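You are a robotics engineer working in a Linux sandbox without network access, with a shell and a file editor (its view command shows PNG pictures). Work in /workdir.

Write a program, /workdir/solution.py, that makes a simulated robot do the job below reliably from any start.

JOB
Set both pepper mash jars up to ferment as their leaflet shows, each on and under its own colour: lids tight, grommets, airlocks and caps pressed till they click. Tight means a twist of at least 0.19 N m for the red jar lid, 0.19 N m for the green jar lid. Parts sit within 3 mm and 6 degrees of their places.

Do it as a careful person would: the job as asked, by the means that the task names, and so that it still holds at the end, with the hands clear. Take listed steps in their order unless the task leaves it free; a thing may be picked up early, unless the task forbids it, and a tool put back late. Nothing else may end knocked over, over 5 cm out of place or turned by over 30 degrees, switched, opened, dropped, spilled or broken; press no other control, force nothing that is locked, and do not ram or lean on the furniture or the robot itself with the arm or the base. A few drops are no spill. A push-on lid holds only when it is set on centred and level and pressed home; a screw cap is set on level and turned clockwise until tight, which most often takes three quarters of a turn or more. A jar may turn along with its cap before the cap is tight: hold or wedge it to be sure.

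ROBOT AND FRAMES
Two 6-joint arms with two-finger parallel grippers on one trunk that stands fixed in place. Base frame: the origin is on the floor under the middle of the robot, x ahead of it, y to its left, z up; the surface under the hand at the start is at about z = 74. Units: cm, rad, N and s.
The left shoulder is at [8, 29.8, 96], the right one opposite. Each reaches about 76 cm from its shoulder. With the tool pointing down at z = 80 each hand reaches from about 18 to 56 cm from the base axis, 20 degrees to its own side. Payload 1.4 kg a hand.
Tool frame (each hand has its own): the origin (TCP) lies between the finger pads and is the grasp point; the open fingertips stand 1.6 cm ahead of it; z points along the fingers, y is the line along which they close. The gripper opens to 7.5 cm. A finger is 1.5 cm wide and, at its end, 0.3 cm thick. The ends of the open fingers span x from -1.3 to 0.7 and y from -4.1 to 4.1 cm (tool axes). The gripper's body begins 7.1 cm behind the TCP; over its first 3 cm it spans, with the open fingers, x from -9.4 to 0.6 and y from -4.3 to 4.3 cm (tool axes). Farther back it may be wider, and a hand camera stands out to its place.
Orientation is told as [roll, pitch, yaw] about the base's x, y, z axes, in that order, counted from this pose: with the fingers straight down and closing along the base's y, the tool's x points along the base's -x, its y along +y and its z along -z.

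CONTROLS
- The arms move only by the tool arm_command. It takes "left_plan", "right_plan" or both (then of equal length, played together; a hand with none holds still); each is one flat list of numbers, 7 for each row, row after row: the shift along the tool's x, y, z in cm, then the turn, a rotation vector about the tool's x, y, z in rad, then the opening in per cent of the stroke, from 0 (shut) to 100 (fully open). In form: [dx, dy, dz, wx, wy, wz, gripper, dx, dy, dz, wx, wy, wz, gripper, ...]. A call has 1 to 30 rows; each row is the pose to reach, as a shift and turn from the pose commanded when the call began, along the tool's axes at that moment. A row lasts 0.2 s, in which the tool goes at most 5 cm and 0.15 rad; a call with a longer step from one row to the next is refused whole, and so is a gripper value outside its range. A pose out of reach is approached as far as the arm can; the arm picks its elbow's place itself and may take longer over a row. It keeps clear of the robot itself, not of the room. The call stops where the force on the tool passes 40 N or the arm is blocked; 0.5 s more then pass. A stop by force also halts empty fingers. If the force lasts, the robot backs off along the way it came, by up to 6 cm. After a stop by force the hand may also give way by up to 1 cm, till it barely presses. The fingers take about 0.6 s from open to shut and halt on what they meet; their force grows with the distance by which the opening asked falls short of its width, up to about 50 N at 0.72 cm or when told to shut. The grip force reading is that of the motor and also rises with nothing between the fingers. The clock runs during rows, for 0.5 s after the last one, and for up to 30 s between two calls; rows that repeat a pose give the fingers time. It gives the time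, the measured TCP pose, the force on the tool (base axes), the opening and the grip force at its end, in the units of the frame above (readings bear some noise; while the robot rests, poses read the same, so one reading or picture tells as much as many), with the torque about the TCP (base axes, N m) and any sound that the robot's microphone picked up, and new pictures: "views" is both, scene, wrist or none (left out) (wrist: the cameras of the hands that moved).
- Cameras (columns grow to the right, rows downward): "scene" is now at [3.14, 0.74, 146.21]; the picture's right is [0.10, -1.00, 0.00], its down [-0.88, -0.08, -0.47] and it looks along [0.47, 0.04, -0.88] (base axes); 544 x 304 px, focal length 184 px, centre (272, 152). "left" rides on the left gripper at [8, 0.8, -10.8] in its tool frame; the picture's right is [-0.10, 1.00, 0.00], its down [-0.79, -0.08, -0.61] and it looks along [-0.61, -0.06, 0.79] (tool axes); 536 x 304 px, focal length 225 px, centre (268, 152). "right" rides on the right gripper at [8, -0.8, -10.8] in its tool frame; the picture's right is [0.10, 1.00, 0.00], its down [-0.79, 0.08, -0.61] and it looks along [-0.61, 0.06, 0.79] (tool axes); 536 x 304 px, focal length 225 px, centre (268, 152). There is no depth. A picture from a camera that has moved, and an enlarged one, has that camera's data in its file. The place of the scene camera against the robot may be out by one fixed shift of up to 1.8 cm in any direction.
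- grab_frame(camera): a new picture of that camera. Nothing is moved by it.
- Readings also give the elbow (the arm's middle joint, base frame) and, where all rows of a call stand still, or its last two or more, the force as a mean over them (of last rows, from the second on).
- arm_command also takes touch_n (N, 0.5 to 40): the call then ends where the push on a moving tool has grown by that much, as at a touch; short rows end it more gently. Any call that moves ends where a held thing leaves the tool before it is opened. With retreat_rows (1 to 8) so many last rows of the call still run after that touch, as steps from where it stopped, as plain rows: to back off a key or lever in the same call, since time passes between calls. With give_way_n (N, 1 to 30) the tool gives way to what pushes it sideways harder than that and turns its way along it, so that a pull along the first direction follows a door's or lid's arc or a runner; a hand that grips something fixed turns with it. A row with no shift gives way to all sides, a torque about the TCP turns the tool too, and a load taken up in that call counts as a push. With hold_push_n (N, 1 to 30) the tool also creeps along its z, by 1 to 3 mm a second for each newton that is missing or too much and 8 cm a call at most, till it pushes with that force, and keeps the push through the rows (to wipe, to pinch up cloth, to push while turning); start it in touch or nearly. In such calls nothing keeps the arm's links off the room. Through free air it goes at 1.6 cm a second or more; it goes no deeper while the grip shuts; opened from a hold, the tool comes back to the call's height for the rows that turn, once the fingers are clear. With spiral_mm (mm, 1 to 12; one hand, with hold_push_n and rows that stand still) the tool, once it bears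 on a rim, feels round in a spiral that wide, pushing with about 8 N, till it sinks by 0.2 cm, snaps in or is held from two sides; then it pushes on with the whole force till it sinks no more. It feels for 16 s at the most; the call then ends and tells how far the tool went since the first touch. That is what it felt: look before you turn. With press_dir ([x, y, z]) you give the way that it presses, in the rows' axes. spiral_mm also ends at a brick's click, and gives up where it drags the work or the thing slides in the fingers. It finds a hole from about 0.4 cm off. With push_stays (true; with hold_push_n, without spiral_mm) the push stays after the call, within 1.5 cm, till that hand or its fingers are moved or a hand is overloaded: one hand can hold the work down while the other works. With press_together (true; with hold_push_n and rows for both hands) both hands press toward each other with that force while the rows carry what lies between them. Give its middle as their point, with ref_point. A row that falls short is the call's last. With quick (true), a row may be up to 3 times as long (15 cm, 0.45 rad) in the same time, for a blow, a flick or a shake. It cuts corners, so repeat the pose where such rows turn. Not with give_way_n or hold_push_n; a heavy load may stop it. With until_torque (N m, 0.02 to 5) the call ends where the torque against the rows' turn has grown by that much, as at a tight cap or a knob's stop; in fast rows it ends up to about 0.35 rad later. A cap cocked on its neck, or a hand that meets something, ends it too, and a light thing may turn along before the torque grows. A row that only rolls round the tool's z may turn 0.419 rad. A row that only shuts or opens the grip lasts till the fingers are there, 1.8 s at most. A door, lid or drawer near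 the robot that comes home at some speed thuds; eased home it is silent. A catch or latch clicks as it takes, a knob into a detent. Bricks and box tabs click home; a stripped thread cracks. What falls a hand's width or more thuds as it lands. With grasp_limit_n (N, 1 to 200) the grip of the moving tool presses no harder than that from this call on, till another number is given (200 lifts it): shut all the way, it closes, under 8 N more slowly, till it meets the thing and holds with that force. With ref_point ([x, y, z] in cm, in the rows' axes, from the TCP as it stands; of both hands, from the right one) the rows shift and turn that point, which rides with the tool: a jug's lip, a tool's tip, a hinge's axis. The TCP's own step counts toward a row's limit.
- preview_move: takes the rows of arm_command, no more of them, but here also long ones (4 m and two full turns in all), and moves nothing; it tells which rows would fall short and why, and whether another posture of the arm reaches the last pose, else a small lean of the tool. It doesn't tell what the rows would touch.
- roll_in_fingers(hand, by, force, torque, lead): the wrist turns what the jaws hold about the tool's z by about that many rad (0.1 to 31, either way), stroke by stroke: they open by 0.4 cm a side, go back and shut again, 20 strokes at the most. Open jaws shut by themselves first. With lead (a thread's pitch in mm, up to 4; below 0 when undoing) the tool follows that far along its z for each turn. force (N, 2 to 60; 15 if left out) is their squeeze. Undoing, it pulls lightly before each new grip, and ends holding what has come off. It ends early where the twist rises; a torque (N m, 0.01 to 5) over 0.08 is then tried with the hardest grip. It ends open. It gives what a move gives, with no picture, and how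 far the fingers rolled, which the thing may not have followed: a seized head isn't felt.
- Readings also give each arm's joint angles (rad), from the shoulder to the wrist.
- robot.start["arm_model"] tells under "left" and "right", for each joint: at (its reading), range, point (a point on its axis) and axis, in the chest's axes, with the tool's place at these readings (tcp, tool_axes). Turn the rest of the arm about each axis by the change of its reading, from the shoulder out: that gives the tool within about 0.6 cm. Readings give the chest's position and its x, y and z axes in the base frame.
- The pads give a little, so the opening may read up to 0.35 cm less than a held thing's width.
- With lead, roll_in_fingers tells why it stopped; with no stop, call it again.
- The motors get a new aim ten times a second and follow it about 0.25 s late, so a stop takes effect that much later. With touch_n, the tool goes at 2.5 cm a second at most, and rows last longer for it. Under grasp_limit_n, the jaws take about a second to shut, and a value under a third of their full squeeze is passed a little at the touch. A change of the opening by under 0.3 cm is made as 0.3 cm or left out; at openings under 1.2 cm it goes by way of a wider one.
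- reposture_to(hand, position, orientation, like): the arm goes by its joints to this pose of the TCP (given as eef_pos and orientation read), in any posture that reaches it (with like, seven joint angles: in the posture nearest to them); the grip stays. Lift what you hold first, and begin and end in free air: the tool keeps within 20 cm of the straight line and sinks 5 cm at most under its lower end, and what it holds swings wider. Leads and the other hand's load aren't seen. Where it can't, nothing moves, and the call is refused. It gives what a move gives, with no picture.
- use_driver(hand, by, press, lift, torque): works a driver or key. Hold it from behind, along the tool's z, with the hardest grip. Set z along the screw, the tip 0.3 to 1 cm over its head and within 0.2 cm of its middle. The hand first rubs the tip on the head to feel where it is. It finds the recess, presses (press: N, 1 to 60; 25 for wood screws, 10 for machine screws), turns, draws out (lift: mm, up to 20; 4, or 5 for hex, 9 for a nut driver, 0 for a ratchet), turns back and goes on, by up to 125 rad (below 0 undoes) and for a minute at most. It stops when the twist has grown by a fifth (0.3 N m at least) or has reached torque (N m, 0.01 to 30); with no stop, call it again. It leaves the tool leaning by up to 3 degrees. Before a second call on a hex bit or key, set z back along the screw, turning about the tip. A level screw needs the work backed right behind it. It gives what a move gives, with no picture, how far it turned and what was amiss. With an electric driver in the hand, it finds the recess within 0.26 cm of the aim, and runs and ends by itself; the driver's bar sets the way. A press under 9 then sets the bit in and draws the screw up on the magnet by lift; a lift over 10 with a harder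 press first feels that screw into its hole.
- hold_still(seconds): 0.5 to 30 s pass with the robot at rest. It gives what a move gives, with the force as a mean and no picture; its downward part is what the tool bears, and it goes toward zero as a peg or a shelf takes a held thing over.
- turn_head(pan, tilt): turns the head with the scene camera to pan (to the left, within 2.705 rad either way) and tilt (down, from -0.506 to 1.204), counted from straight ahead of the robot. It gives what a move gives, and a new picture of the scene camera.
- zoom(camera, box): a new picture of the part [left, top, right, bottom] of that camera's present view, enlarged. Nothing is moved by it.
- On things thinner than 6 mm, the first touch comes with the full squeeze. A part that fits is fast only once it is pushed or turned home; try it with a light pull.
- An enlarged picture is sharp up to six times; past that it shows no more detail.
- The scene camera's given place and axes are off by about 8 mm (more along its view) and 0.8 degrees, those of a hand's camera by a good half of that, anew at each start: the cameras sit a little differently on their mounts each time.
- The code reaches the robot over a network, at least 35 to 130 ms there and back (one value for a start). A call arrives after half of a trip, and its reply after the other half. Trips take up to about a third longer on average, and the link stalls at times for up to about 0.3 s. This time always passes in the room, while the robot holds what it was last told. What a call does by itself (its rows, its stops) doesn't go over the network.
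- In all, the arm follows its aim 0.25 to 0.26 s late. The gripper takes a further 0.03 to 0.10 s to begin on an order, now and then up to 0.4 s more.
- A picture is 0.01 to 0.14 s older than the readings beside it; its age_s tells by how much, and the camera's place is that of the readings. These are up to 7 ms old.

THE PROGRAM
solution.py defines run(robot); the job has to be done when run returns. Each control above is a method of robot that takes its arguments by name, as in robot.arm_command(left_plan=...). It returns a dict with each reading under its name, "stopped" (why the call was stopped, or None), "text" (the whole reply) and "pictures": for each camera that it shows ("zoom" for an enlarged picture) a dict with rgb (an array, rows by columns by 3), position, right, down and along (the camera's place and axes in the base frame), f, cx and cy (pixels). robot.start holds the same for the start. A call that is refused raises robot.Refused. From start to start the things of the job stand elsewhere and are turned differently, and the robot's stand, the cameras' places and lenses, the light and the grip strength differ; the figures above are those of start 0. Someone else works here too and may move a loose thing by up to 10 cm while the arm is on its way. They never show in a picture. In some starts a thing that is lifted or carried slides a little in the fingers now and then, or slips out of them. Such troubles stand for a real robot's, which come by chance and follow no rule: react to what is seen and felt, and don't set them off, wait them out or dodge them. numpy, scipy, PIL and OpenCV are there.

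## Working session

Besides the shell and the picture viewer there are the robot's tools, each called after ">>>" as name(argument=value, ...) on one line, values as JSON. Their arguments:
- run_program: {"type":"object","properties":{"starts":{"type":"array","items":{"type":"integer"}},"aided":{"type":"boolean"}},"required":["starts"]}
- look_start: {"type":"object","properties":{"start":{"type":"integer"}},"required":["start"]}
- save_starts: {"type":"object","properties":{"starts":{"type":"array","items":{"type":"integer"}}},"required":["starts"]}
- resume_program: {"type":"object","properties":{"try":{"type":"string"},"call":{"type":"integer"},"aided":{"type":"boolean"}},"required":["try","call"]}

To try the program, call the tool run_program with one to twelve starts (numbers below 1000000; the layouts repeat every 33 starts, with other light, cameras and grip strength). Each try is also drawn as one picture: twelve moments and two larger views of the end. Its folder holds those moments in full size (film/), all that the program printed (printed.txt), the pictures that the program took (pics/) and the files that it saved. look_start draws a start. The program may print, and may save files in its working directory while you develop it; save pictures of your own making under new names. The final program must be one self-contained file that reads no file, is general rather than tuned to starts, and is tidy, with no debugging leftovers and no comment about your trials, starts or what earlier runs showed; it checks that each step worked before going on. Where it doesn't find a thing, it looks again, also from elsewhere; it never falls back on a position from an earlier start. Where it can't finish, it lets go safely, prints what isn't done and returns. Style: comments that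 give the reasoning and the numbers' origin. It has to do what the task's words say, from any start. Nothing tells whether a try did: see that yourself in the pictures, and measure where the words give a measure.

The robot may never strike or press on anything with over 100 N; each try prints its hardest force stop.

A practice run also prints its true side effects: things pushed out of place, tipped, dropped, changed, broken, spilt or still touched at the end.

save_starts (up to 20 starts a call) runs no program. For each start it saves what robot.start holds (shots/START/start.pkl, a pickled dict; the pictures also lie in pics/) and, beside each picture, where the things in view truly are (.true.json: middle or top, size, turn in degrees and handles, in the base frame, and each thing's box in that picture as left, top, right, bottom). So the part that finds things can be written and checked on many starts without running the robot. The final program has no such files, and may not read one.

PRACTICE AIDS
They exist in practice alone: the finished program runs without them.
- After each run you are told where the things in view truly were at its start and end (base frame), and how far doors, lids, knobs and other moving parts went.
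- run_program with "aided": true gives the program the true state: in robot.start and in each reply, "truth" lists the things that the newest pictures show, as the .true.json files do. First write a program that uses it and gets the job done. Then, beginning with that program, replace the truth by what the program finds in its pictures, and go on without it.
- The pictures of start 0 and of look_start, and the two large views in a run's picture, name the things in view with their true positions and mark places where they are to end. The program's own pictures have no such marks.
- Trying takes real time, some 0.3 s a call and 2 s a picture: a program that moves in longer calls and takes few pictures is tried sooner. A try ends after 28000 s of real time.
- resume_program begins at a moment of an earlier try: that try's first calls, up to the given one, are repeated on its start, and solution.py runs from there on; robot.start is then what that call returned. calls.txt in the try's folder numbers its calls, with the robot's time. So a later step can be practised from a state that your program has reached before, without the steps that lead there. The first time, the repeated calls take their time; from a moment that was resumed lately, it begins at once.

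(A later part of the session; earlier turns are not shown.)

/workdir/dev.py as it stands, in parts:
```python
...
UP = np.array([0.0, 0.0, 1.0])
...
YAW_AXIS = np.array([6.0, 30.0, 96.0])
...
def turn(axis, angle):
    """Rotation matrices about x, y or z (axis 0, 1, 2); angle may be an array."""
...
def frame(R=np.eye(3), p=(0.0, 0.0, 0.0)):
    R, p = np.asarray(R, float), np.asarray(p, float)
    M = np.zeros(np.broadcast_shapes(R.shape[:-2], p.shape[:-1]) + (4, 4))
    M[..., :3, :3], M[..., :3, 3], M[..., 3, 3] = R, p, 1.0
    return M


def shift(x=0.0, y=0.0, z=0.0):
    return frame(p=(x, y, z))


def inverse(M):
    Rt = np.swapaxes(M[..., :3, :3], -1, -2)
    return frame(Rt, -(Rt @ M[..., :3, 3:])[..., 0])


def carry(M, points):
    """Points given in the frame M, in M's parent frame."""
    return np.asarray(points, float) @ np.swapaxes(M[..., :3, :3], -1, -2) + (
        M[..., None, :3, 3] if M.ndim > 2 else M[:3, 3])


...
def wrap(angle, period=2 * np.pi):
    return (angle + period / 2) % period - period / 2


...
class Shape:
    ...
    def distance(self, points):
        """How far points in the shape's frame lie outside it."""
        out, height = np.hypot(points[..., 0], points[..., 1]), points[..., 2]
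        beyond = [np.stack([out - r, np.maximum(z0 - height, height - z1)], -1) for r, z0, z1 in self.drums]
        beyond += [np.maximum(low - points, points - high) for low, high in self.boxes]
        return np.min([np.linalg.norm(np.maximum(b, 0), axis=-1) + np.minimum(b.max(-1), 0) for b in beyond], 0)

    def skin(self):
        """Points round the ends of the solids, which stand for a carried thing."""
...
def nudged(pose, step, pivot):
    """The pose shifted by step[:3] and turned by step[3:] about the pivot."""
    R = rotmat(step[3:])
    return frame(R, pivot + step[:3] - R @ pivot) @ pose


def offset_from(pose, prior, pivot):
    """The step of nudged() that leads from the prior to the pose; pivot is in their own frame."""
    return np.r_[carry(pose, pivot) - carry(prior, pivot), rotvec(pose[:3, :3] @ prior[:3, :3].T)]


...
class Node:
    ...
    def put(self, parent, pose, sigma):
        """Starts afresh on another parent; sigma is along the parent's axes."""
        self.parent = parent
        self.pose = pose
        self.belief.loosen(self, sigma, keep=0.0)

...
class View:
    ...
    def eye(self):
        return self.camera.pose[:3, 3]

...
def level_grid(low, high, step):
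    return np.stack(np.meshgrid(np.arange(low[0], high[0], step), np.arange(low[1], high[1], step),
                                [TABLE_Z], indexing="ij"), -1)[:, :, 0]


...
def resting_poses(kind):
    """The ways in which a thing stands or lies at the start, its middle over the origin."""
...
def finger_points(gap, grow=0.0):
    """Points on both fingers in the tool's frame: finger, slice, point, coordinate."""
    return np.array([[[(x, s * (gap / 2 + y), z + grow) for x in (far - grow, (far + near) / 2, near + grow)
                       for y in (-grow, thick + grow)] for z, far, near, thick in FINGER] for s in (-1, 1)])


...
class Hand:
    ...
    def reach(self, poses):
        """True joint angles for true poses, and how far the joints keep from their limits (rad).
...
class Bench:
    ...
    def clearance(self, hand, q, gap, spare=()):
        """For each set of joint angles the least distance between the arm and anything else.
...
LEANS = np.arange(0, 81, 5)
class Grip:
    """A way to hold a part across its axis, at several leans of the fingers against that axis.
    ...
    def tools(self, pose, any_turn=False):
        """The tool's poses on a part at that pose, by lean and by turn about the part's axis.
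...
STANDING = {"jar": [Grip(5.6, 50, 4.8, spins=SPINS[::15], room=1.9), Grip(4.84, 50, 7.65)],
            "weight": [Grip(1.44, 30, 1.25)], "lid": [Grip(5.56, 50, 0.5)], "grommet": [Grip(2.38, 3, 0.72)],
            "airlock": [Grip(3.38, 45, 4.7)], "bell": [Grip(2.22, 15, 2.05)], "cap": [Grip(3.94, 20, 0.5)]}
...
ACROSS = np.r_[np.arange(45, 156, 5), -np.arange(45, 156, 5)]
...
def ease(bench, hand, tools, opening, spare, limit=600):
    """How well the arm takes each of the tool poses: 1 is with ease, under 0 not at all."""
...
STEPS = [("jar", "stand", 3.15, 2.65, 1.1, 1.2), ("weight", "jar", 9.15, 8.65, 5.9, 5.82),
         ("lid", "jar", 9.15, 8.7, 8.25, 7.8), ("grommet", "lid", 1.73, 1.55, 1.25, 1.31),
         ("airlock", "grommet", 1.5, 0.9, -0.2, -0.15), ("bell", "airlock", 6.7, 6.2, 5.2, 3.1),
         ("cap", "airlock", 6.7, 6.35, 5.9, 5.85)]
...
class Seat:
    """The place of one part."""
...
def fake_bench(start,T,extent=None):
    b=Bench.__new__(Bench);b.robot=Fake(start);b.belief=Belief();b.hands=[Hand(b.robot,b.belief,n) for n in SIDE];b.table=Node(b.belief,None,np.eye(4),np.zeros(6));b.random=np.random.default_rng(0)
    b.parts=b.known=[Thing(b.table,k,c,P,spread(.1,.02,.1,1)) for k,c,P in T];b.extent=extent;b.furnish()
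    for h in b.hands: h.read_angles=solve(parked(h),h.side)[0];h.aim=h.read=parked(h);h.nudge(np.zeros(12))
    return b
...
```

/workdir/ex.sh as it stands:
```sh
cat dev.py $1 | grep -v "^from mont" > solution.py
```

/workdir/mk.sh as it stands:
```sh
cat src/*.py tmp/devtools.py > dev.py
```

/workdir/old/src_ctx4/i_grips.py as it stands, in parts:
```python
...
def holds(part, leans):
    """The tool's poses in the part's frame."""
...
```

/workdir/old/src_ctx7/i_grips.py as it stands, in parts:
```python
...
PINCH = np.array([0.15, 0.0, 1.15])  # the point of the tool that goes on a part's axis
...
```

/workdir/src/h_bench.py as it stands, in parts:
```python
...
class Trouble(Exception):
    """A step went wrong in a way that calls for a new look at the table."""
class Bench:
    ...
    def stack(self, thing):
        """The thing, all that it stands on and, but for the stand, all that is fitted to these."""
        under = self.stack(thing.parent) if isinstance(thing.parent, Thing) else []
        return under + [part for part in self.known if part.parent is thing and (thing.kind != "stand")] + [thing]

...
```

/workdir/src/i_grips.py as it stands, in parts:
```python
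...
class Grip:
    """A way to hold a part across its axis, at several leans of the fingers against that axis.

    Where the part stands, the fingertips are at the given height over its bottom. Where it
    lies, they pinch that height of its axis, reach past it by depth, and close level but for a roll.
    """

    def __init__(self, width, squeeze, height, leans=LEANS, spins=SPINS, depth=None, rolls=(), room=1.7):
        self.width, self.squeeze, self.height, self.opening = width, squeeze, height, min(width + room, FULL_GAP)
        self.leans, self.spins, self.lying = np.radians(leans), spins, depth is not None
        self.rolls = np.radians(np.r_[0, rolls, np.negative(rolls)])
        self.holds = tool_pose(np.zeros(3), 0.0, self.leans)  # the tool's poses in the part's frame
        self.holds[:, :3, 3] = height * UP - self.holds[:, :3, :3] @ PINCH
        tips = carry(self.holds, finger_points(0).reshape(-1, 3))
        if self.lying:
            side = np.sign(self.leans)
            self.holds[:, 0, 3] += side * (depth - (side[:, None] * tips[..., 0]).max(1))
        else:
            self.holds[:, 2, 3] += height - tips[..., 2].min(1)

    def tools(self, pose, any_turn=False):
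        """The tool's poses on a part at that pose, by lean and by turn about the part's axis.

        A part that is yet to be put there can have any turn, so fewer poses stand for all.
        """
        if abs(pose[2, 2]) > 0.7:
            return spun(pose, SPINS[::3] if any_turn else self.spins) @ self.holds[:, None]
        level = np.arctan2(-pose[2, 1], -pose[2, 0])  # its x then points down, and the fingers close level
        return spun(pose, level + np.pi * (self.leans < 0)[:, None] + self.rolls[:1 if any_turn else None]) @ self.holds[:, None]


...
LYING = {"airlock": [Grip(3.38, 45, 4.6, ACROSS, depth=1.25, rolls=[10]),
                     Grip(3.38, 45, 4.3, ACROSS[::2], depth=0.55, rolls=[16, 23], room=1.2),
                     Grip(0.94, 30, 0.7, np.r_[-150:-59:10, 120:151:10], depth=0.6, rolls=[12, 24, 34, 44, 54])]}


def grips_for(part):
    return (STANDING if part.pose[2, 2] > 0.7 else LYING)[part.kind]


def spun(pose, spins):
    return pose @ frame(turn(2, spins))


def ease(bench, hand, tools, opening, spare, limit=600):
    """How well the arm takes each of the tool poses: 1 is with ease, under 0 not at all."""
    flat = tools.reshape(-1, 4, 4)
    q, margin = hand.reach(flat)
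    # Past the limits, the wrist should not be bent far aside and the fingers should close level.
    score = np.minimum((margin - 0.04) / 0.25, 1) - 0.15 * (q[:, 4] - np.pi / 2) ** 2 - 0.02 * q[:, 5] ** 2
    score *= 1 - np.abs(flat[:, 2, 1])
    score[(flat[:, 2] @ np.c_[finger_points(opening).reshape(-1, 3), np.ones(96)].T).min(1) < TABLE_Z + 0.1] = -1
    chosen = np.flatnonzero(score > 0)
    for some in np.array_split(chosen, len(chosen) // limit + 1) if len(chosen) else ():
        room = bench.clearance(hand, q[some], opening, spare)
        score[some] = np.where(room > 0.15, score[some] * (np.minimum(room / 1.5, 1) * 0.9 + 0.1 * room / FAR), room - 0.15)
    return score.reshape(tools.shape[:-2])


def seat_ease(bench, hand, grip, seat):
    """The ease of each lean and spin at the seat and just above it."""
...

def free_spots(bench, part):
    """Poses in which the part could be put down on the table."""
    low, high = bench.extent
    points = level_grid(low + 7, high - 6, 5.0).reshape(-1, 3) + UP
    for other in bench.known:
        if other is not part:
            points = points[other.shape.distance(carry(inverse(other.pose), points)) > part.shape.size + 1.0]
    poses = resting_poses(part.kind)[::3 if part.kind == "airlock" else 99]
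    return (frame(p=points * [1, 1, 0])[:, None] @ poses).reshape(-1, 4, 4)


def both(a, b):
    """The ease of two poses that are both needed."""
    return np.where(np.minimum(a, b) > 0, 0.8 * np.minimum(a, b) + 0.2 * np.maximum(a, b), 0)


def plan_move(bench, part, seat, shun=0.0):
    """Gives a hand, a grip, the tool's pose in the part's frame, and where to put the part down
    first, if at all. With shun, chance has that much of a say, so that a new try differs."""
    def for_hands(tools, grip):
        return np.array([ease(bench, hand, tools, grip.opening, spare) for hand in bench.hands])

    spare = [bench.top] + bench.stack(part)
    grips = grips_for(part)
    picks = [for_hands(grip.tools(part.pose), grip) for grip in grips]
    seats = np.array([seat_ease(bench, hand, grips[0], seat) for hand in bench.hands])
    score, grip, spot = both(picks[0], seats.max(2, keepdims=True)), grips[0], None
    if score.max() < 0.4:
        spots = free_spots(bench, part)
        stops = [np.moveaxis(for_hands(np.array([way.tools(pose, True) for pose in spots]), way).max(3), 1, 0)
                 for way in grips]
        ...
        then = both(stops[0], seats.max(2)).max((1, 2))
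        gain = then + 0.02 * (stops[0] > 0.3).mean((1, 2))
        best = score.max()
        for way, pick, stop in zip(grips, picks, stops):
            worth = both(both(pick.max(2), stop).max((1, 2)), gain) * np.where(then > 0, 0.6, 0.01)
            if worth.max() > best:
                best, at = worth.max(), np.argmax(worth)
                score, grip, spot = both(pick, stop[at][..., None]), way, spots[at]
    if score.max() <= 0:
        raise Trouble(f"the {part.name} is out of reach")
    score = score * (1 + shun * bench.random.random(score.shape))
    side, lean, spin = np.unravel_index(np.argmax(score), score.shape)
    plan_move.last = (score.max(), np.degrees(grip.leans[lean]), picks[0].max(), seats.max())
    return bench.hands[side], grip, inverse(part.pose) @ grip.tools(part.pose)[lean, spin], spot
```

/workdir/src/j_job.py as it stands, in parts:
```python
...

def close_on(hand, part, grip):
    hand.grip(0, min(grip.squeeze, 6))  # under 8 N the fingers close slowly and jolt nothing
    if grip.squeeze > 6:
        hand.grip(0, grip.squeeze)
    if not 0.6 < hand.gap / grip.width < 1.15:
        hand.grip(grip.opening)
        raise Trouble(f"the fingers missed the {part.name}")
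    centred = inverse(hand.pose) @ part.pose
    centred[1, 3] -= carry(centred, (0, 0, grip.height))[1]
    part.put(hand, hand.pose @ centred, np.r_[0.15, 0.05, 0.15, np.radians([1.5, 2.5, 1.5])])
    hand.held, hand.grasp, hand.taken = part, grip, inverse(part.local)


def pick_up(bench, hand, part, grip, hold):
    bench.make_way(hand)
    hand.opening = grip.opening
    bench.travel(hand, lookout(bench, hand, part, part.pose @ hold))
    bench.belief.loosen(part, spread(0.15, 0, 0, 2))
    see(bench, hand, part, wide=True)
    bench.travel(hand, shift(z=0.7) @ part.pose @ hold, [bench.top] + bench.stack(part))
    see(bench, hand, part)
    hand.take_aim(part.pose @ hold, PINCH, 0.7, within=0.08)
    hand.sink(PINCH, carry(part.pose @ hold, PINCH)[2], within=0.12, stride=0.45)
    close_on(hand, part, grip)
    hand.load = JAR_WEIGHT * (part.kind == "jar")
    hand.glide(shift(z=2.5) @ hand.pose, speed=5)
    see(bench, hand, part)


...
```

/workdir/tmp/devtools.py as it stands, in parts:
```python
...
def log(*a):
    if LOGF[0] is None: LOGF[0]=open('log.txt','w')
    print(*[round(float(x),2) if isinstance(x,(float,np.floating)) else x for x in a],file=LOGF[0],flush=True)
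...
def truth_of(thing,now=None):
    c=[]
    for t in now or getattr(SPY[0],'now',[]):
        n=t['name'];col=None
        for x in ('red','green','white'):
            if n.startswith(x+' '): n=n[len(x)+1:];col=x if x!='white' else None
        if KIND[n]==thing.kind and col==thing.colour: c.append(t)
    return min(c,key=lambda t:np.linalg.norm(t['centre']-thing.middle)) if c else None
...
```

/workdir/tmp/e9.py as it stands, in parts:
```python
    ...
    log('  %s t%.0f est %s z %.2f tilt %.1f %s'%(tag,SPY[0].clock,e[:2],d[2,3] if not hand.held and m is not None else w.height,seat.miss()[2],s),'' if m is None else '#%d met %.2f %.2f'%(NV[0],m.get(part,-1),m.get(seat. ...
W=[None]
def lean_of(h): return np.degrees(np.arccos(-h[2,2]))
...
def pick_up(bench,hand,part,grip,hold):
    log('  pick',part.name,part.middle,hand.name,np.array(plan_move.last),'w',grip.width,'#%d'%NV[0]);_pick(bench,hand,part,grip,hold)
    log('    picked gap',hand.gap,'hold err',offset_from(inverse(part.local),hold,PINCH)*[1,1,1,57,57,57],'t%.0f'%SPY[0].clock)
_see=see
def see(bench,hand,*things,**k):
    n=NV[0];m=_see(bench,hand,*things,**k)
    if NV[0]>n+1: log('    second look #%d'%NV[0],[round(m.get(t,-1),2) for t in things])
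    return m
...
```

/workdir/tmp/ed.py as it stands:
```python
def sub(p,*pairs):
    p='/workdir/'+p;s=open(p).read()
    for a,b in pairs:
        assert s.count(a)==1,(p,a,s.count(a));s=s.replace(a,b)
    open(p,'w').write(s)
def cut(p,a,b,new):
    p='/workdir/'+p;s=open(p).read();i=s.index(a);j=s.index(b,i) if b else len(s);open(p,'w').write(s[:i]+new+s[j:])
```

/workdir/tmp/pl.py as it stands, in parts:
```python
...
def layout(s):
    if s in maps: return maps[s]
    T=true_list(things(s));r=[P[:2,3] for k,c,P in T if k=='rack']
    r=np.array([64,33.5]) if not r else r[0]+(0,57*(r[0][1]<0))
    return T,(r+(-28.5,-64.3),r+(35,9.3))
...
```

View /workdir/tmp/a.png

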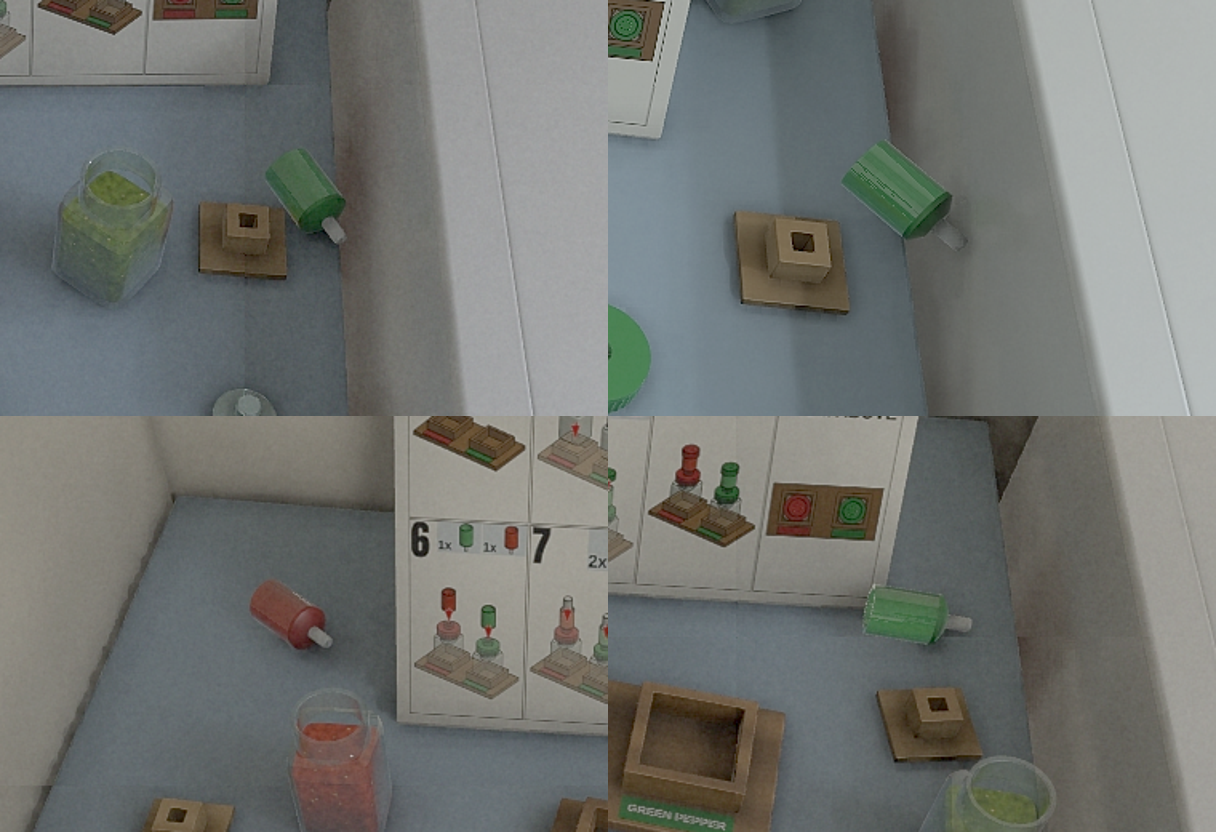

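```bash
cd /workdir && cat > tmp/q7.py <<'E'
from dev import *
sys=__import__('sys');sys.argv=sys.argv[:1];sys.path.insert(0,'tmp')
from pl import layout,start
for s,col in ((2,'green'),(6,'green'),(9,'green'),(9,'red'),(8,'green')):
    T,ext=layout(s);T=[t for t in T if t[0] in('stand','rack','leaflet','airlock','bell','cap')];b=fake_bench(start,T,ext);p=[x for x in b.known if x.name==col+' airlock'][0]
    print(s,col,p.middle,'edge',ext[0][1])
    for name,g in (('deep',Grip(3.38,45,4.45,ACROSS,depth=1.2,rolls=[8],room=4)),('shal',Grip(3.38,45,4.45,ACROSS,depth=.5,rolls=[10,15,20],room=2.4)),('stem',Grip(0.94,30,0.7,np.r_[-160:-59:5,120:161:5],depth=0.5,rolls=[12,24,34,44,54,64,74]))):
      for psi in ((0,-15,15,-30,30) if name!='stem' else (0,)):
        c=carry(p.pose,(0,0,g.height));tools=shift(*c)@frame(turn(2,np.radians(psi)))@shift(*-c)@g.tools(p.pose)
        for h in b.hands:
            fl=tools.reshape(-1,4,4);q,m=h.reach(fl);ok=(m>0)&((fl[:,2]@np.c_[finger_points(g.opening).reshape(-1,3),np.ones(96)].T).min(1)>74.1)
            if not ok.any(): continue
            room=b.clearance(h,q[ok],g.opening,[b.top,p]);sc=np.minimum(m[ok]*8,room);i=np.argmax(sc);li,ri=np.unravel_index(np.flatnonzero(ok)[i],tools.shape[:2])
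            if sc[i]>-.8: print('   ',name,psi,h.name,'lean %.0f roll %.0f margin %.2f room %.2f'%(np.degrees(g.leans[li]),np.degrees(g.rolls[ri]),m[ok][i],room[i]))
E
./py tmp/q7.py
```

```text
2 green [ 61.96 -16.3   75.62] edge -18.5
    shal -15 right lean 115 roll -10 margin 0.14 room 0.06
    shal -30 right lean 120 roll -10 margin 0.22 room 0.55
    stem 0 left lean -95 roll -44 margin 0.02 room 0.20
6 green [ 51.14 -30.93  75.62] edge -31.0
    deep 15 right lean 80 roll 0 margin 0.28 room -0.37
    deep 30 right lean 80 roll 0 margin 0.50 room -0.37
    shal 0 right lean 80 roll -10 margin 0.38 room 0.23
    shal -15 right lean 85 roll -15 margin 0.46 room 0.11
    shal 15 right lean 80 roll 0 margin 0.28 room 0.33
    shal -30 right lean 85 roll -15 margin 0.23 room -0.06
    shal 30 right lean 75 roll -10 margin 0.72 room 0.37
9 green [ 72.93 -23.95  75.62] edge -30.75
    stem 0 right lean -60 roll -44 margin 0.22 room 1.43
9 red [80.56 29.32 75.62] edge -30.75
    stem 0 left lean 135 roll -44 margin 0.11 room 1.50
8 green [ 62.25 -29.26  75.62] edge -30.5
    deep 0 right lean -45 roll 0 margin 0.01 room 1.63
    deep 15 right lean 65 roll 0 margin 0.12 room 0.93
    deep 30 right lean -45 roll 0 margin 0.86 room -0.48
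    shal 0 right lean -45 roll -10 margin 0.46 room 1.62
    shal -15 right lean -50 roll -15 margin 0.26 room 2.10
    shal 15 right lean 55 roll 10 margin 0.15 room 1.24
    shal -30 right lean -60 roll -15 margin 0.06 room 0.50
    shal 30 right lean -45 roll 15 margin 0.35 room 2.15
```

```bash
cd /workdir && cat > tmp/x.py <<'E'
from ed import *
sub('src/i_grips.py',
('''    lies, they pinch that height of its axis, reach past it by depth, and close level but for a roll.
''','''    lies, they pinch that height of its axis and reach past it by depth; they close level but
    for one of the rolls, and square to the axis but for one of the skews.
'''),
('depth=None, rolls=(), room=1.7):','depth=None, rolls=(), skews=(0,), room=1.7):'),
('self.rolls = np.radians(np.r_[0, rolls, np.negative(rolls)])','self.rolls, self.skews = np.radians(np.r_[0, rolls, np.negative(rolls)]), np.radians(skews)'),
('''        return spun(pose, level + np.pi * (self.leans < 0)[:, None] + self.rolls[:1 if any_turn else None]) @ self.holds[:, None]
''','''        tools = spun(pose, level + np.pi * (self.leans < 0)[:, None] + self.rolls) @ self.holds[:, None]
        if any_turn:
            return tools[:, :1]
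        return np.concatenate([nudged(tools, np.r_[np.zeros(5), skew], carry(pose, self.height * UP)) for skew in self.skews], 1)
'''),
('''                     Grip(3.38, 45, 4.3, ACROSS[::2], depth=0.55, rolls=[16, 23], room=1.2),
                     Grip(0.94, 30, 0.7, np.r_[-150:-59:10, 120:151:10], depth=0.6, rolls=[12, 24, 34, 44, 54])]}
''','''                     Grip(3.38, 45, 4.45, ACROSS, depth=0.55, rolls=[8, 16, 23], room=1.2),
                     Grip(0.94, 30, 0.7, np.r_[-155:-59:5, 120:156:5], depth=0.55, rolls=[12, 24, 34, 42, 50]),
                     Grip(3.38, 45, 4.45, ACROSS, depth=0.55, rolls=[8, 14], skews=[-30, -20, 20, 30], room=2.6)]}
'''),
('''    score = np.minimum((margin - 0.04) / 0.25, 1) - 0.15 * (q[:, 4] - np.pi / 2) ** 2 - 0.02 * q[:, 5] ** 2
    score *= 1 - np.abs(flat[:, 2, 1])
''','''    score = np.minimum((margin - 0.04) / 0.25, 1) * (1 - 0.15 * (q[:, 4] - np.pi / 2) ** 2 - 0.02 * q[:, 5] ** 2)
    score *= 1 - 0.8 * np.abs(flat[:, 2, 1])
'''))
cut('src/i_grips.py','    spare = [bench.top] + bench.stack(part)','    if score.max() <= 0:','''    def at_spots(grip):
        return np.moveaxis(for_hands(np.array([grip.tools(pose, True) for pose in spots]), grip).max(3), 1, 0)

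    spare, grips = [bench.top] + bench.stack(part), grips_for(part)
    seats = np.array([seat_ease(bench, hand, grips[0], seat) for hand in bench.hands])
    score = both(for_hands(grips[0].tools(part.pose), grips[0]), seats.max(2, keepdims=True))
    best, grip, spot = score.max(), grips[0], None
    if best < 0.4:
        spots = free_spots(bench, part)
        again = at_spots(grips[0])
        then = both(again, seats.max(2)).max((1, 2))
        # Where no one stop will do, any stop that gives the next plan much choice is a gain.
        gain = then + 0.02 * (again > 0.3).mean((1, 2))
        for rank, way in enumerate(grips):
            pick = for_hands(way.tools(part.pose), way)
            if pick.max() > 0 and best < 0.6 * 0.7 ** rank:
                stop = at_spots(way) if rank else again
                worth = both(both(pick.max(2), stop).max((1, 2)), gain) * np.where(then > 0, 0.6, 0.01) * 0.7 ** rank
                if worth.max() > best:
                    best, at = worth.max(), np.argmax(worth)
                    score, grip, spot = both(pick, stop[at][..., None]), way, spots[at]
''')
sub('src/i_grips.py',(', picks[0].max(), seats.max())',', grips.index(grip), seats.max())'))
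cut('src/j_job.py','def close_on','def pick_up','''def close_on(hand, part, grip):
    hand.grip(0, min(grip.squeeze, 6))  # under 8 N the fingers close slowly and jolt nothing
    if grip.squeeze > 6:
        hand.grip(0, grip.squeeze)
    pinched, closing = carry(part.pose, grip.height * UP), hand.pose[:3, 1]
    pose, skew, extra = part.pose, 0.0, 0.15 * grip.width
    if grip.skews.any():
        # A barrel that is taken askew turns square to the pads as far as the gap tells; they are 2 cm wide.
        skew = wrap(np.arctan2(pose[1, 2], pose[0, 2]) - np.arctan2(closing[1], closing[0]) - np.pi / 2, np.pi)
        widest = grip.width * (1 / np.cos(skew) - 1) + 2.0 * abs(np.tan(skew))
        pose = nudged(pose, np.r_[np.zeros(5), -skew * np.clip(1 - (hand.gap - grip.width) / widest, 0, 1)], pinched)
        extra += widest
    if not 0.6 * grip.width < hand.gap < grip.width + extra:
        hand.grip(grip.opening)
        raise Trouble(f"the fingers missed the {part.name}")
    centred = frame(p=closing * (closing @ (hand.pose[:3, 3] - pinched))) @ pose
    part.put(hand, centred, np.r_[0.15, 0.05, 0.15, np.radians([1.5, 2.5, 1.5]) + 0.2 * abs(skew)])
    hand.held, hand.grasp, hand.taken = part, grip, inverse(part.local)


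''')
E
./py tmp/x.py && sh mk.sh; (./py tmp/pl.py airlock jar 0 2 3 6 8 9 > tmp/o1.txt 2>&1 & ./py tmp/pl.py airlock jar 10 11 14 15 16 18 19 > tmp/o2.txt 2>&1; wait); cat tmp/o1.txt tmp/o2.txt | cut -c1-170
```

```text
0 8s ja L14/98, ja L20/98, ai L_105/77r15>L65/97r0, ai R135/60r0>L59/95r0
2 4s ja L14/98, ja L35/96, ai R___119/40r7>L70/95r0
3 6s ja L_75/15>L_65/97>L_65/97>, ja L45/92, ai L_125/69r22>L75/94r0, ai R90/94r0>R70/95r0
6 8s ja L25/48, ja R_59/92>R55/72, ai L75/91r0, ai R_80/27r7>R65/97r0
8 8s ja L14/98, ja R29/97, ai L110/97r0>L65/97r0, ai R_65/81r7>R65/97r0
9 6s ja L40/95, ja R35/94, ai L__135/22r41>R70/95r0, ai R__-65/47r41>L70/94r0
10 5s ja R55/73, ja R65/42, ai L__-59/60r34>R70/93r0, ai R125/99r0>L65/95r0
11 6s ja L35/95, ja R45/93, ai L75/56r0, ai R_140/36r22>L70/95r0
14 7s ja L20/98, ja L29/97, ai L59/39r0, ai R-95/96r0>L65/96r0
15 2s ja L25/97, ja R29/96, ai L70/82r0, ai R135/69r0>R70/96r0
16 8s ja L35/94, ja R50/79, ai L_105/41r22>L65/97r0, ai R-45/92r0>L70/93r0
18 7s ja L50/78, ja R35/95, ai L-125/62r0>L70/94r0, ai R130/96r0>L65/96r0
19 5s ja L10/98, ja L29/97, ai L55/85r0, ai R_135/68r22>L65/97r0
```

```bash
cd /workdir && cat > tmp/q8.py <<'E'
from dev import *
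sys=__import__('sys');sys.argv=sys.argv[:1];sys.path.insert(0,'tmp')
from pl import layout,start
for s in range(20):
    T,ext=layout(s);b=fake_bench(start,T,ext);st=[x for x in b.known if x.kind=='stand'][0];o=[]
    for col in ('red','green'):
        seat=Seat(col,st,'jar',*STEPS[0][2:]);r=min(np.linalg.norm(seat.at(0)[:2,3]-YAW_AXIS[:2]*[1,x]) for x in (1,-1))
        E=[np.array([seat_ease(b,h,g,seat) for h in b.hands]) for g in STANDING['jar']]
        o.append('r%.0f '%r+' '.join('%.2f@%d'%(e.max(),LEANS[np.unravel_index(e.argmax(),e.shape)[1]]) for e in E))
    print(s,'yaw %.0f'%np.degrees(np.arctan2(st.pose[1,0],st.pose[0,0])),o)
E
./py tmp/q8.py
```

```text
0 yaw 87 ['r46 0.99@20 1.00@20', 'r41 1.00@20 1.00@20']
1 yaw -89 ['r47 1.00@20 1.00@20', 'r52 0.96@20 1.00@20']
2 yaw -89 ['r51 1.00@20 1.00@20', 'r54 0.99@25 1.00@25']
3 yaw -94 ['r60 0.98@35 0.98@35', 'r62 0.93@45 0.94@45']
4 yaw -91 ['r54 0.99@25 1.00@25', 'r58 0.96@35 0.98@35']
5 yaw -93 ['r50 0.99@20 1.00@20', 'r52 0.99@20 1.00@20']
6 yaw -91 ['r45 0.99@20 1.00@20', 'r48 0.99@20 1.00@20']
7 yaw -92 ['r46 1.00@20 1.00@20', 'r51 0.99@20 1.00@20']
8 yaw -49 ['r44 0.99@20 1.00@20', 'r55 0.99@25 0.99@30']
9 yaw -97 ['r61 0.95@40 0.97@40', 'r58 0.96@35 0.98@35']
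10 yaw 88 ['r61 0.92@45 0.97@40', 'r57 0.99@30 0.99@30']
11 yaw -83 ['r59 0.97@35 0.98@35', 'r63 0.93@45 0.94@45']
12 yaw -88 ['r47 1.00@20 1.00@20', 'r51 0.99@20 1.00@20']
13 yaw -96 ['r56 0.99@30 0.99@30', 'r58 0.95@35 0.98@35']
14 yaw -90 ['r52 1.00@20 1.00@20', 'r56 0.98@30 0.99@30']
15 yaw -114 ['r55 1.00@25 1.00@25', 'r55 1.00@25 0.99@30']
16 yaw -96 ['r58 0.98@35 0.98@35', 'r58 0.77@50 0.98@35']
17 yaw 90 ['r57 0.96@35 0.99@30', 'r53 1.00@20 1.00@20']
18 yaw -89 ['r51 1.00@20 1.00@20', 'r57 0.98@30 0.99@30']
19 yaw -90 ['r47 1.00@20 1.00@20', 'r52 0.99@20 1.00@20']
```

```bash
cd /workdir && cat > tmp/x.py <<'E'
from ed import *
sub('src/i_grips.py',('''        return np.moveaxis(for_hands(np.array([grip.tools(pose, True) for pose in spots]), grip).max(3), 1, 0)
''','''        score = for_hands(np.array([grip.tools(pose, True) for pose in spots]), grip)
        if len(grip.spins) == 4:  # one of a jar's sides has to suit, however it is turned
            score = score.reshape(*score.shape[:3], 4, -1).max(3).min(3, keepdims=True)
        return np.moveaxis(score.max(3), 1, 0)
'''))
sub('tmp/e9.py',('''    if NV[0]>n+1: log(''','''    if NV[0]>n+1: log('''),
('''_see=see
''','''_co=close_on
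def yaw_of(R): return np.degrees(np.arctan2(R[1],R[0]))
def close_on(hand,part,grip):
    t=truth_of(part)
    if part.kind=='jar' and t: log('    jar yaw-hand: est %.1f true %.1f'%(wrap(yaw_of(part.pose[:,0])-yaw_of(hand.pose[:,1]),90),wrap(t['yaw']-yaw_of(hand.pose[:,1]),90)))
    _co(hand,part,grip)
_fs=follow_slide
def follow_slide(views,part):
    a=part.local;_fs(views,part)
    if not np.allclose(a,part.local): log('    SLID #%d'%(NV[0]+1),offset_from(part.local,a,PINCH)*[1,1,1,57,57,57])
_see=see
'''),
('''    log('    picked gap',hand.gap,''','''    t=truth_of(part)
    if part.kind=='jar' and t: log('    jar yaw-hand lifted: est %.1f true %.1f'%(wrap(yaw_of(part.pose[:,0])-yaw_of(hand.pose[:,1]),90),wrap(t['yaw']-yaw_of(hand.pose[:,1]),90)))
    log('    picked gap',hand.gap,'''),
("log('  pick',part.name,part.middle,hand.name,np.array(plan_move.last),'w',grip.width,'#%d'%NV[0]);","log('  pick',part.name,part.middle,hand.name,np.array(plan_move.last),'#%d'%NV[0])\n    if part.kind=='jar' and TWIST[0]: hold=spun(np.eye(4),np.radians(TWIST[0]))@hold;TWIST[0]*=-1\n    "),
('W=[None]','W=[None];TWIST=[5]'))
E
./py tmp/x.py && sh mk.sh; ./py tmp/pl.py jar 3 6; sh ex.sh tmp/e9.py; timeout 500 ./py mock.py 2 | tail -3; grep -c . /tmp/mock/log.txt; grep -A12 -E "CRASH" /tmp/mock/log.txt | tail -20;  grep -E "TROUBLE" /tmp/mock/log.txt | head
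```

```text
3 0s ja XXX(80,43), ja L45/92
6 1s ja L25/48, ja R45/37
Not done: the bell of the green jar
Not done: the cap of the green jar
sim 930 s, 301 pictures, real 57 s
970
TROUBLE the green lid doesn't sit right #58 call 360 ['check']
TROUBLE the green lid doesn't sit right #64 call 423 ['check']
TROUBLE the green lid doesn't sit right #70 call 486 ['check']
TROUBLE the green lid doesn't sit right #76 call 549 ['check']
TROUBLE the green lid doesn't sit right #82 call 612 ['check']
TROUBLE the green lid doesn't sit right #88 call 675 ['check']
```

```bash
cd /workdir && cat > tmp/q8.py <<'E'
from dev import *
sys=__import__('sys');sys.argv=sys.argv[:1];sys.path.insert(0,'tmp')
from pl import layout,start
T,ext=layout(3);b=fake_bench(start,T,ext);p=[x for x in b.known if x.name=='red jar'][0];sp=free_spots(b,p);h=b.hands[0];g0,g1=STANDING['jar']
print(ease(b,h,g1.tools(p.pose),g1.opening,[b.top,p]).max(1))
for s in sp:
    a=ease(b,h,g1.tools(s,True),g1.opening,[b.top,p]).max(1);c=ease(b,h,g0.tools(s,True),g0.opening,[b.top,p])
    print(s[:2,3],'neck70/75/80',a[-3:],'body',c.reshape(-1,4,5).max(1).max(0))
E
./py tmp/q8.py
```

```text
[-6.05 -6.81 -7.6  -8.39 -7.59 -6.68 -5.79 -4.96 -4.17 -3.44 -2.77 -2.17 -1.64 -1.18 -0.02  0.05 -0.14]
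[77. 39.] neck70/75/80 [ 0.95  0.56 -0.11] body [-0.18  0.43 -0.99 -0.9  -0.51]
[77. 44.] neck70/75/80 [ 0.5   0.49 -0.53] body [ 0.02 -0.4  -0.01 -1.09 -1.01]
[ 82. -16.] neck70/75/80 [-5.56 -5.18 -4.9 ] body [-5.74 -6.19 -5.41 -5.01 -5.14]
[82. 39.] neck70/75/80 [-1.25 -0.15 -0.53] body [-1.02 -0.11 -1.54 -2.25 -1.34]
[82. 44.] neck70/75/80 [-1.5  -1.19 -0.98] body [-1.13 -1.08 -1.6  -2.52 -1.73]
[ 87. -16.] neck70/75/80 [-7.3 -6.9 -6.6] body [-7.32 -7.88 -7.13 -6.71 -6.78]
[ 87. -11.] neck70/75/80 [-6.37 -5.98 -5.69] body [-6.3  -7.1  -6.31 -5.81 -5.8 ]
[87. -6.] neck70/75/80 [-5.49 -5.12 -4.84] body [-5.38 -6.17 -5.62 -5.04 -4.95]
[87. -1.] neck70/75/80 [-4.74 -4.38 -4.11] body [-4.57 -5.34 -5.06 -4.4  -4.22]
[87.  4.] neck70/75/80 [-4.12 -3.76 -3.5 ] body [-3.88 -4.61 -4.63 -3.89 -3.61]
[87.  9.] neck70/75/80 [-3.62 -3.28 -3.03] body [-3.31 -3.97 -4.32 -3.52 -3.14]
[87. 14.] neck70/75/80 [-3.26 -2.92 -2.68] body [-2.85 -3.45 -4.13 -3.26 -2.78]
[87. 19.] neck70/75/80 [-2.98 -2.65 -2.41] body [-2.52 -3.03 -3.91 -3.13 -2.56]
[87. 24.] neck70/75/80 [-2.77 -2.44 -2.2 ] body [-2.31 -2.72 -3.55 -3.12 -2.46]
[87. 29.] neck70/75/80 [-2.68 -2.35 -2.11] body [-2.22 -2.53 -3.3  -3.22 -2.48]
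[87. 34.] neck70/75/80 [-2.72 -2.39 -2.15] body [-2.26 -2.46 -3.15 -3.44 -2.63]
[87. 39.] neck70/75/80 [-2.88 -2.55 -2.31] body [-2.42 -2.51 -3.11 -3.75 -2.89]
[87. 44.] neck70/75/80 [-3.15 -2.81 -2.57] body [-2.71 -2.68 -3.2  -4.08 -3.26]
[ 92. -16.] neck70/75/80 [-9.19 -8.76 -8.44] body [-9.06 -9.68 -8.98 -8.55 -8.58]
[ 92. -11.] neck70/75/80 [-8.21 -7.79 -7.48] body [-8.03 -8.76 -8.13 -7.63 -7.59]
[92. -6.] neck70/75/80 [-7.32 -6.92 -6.62] body [-7.1  -7.83 -7.42 -6.85 -6.73]
[92. -1.] neck70/75/80 [-6.57 -6.17 -5.88] body [-6.3  -7.   -6.84 -6.2  -5.99]
[92.  4.] neck70/75/80 [-5.94 -5.55 -5.27] body [-5.61 -6.27 -6.38 -5.67 -5.38]
[92.  9.] neck70/75/80 [-5.43 -5.06 -4.78] body [-5.03 -5.65 -6.05 -5.28 -4.89]
[92. 14.] neck70/75/80 [-5.06 -4.69 -4.42] body [-4.58 -5.13 -5.83 -5.01 -4.53]
[92. 19.] neck70/75/80 [-4.77 -4.4  -4.14] body [-4.24 -4.72 -5.55 -4.86 -4.3 ]
[92. 24.] neck70/75/80 [-4.55 -4.19 -3.93] body [-4.03 -4.42 -5.21 -4.83 -4.19]
[92. 29.] neck70/75/80 [-4.46 -4.1  -3.84] body [-3.95 -4.24 -4.97 -4.91 -4.2 ]
[92. 34.] neck70/75/80 [-4.5  -4.14 -3.88] body [-3.98 -4.18 -4.85 -5.1  -4.34]
[92. 39.] neck70/75/80 [-4.67 -4.3  -4.04] body [-4.15 -4.24 -4.83 -5.4  -4.59]
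[92. 44.] neck70/75/80 [-4.95 -4.58 -4.31] body [-4.43 -4.42 -4.93 -5.77 -4.95]
```

```bash
cd /workdir && cat > tmp/x.py <<'E'
from ed import *
cut('src/i_grips.py','def free_spots','def both','''def free_spots(bench, part):
    """Poses in which the part could be put down on the table."""
    low, high = bench.extent
    poses = resting_poses(part.kind)[::3 if part.kind == "airlock" else 99]
    radius = np.linalg.norm(carry(poses[0], part.shape.skin())[:, :2], axis=1).max()
    points = level_grid(low + 6, np.minimum(high - 5, (72, 99)), 4.0).reshape(-1, 3) + UP
    for other in bench.known:
        if other is not part:
            points = points[other.shape.distance(carry(inverse(other.pose), points)) > radius + 1.2]
    return (frame(p=points * [1, 1, 0])[:, None] @ poses).reshape(-1, 4, 4)


''')
E
./py tmp/x.py && sh mk.sh; ./py tmp/pl.py jar airlock 3 2 9; sh ex.sh tmp/e9.py
```

```text
3 8s ja L_75/23>L35/94, ja L45/92, ai L_125/69r22>L75/94r0, ai R90/94r0>R70/95r0
2 6s ja L14/98, ja L35/96, ai R___119/40r7>L70/95r0
9 9s ja L40/95, ja R35/94, ai L__135/23r41>R70/96r0, ai R__-65/47r41>L70/94r0
```

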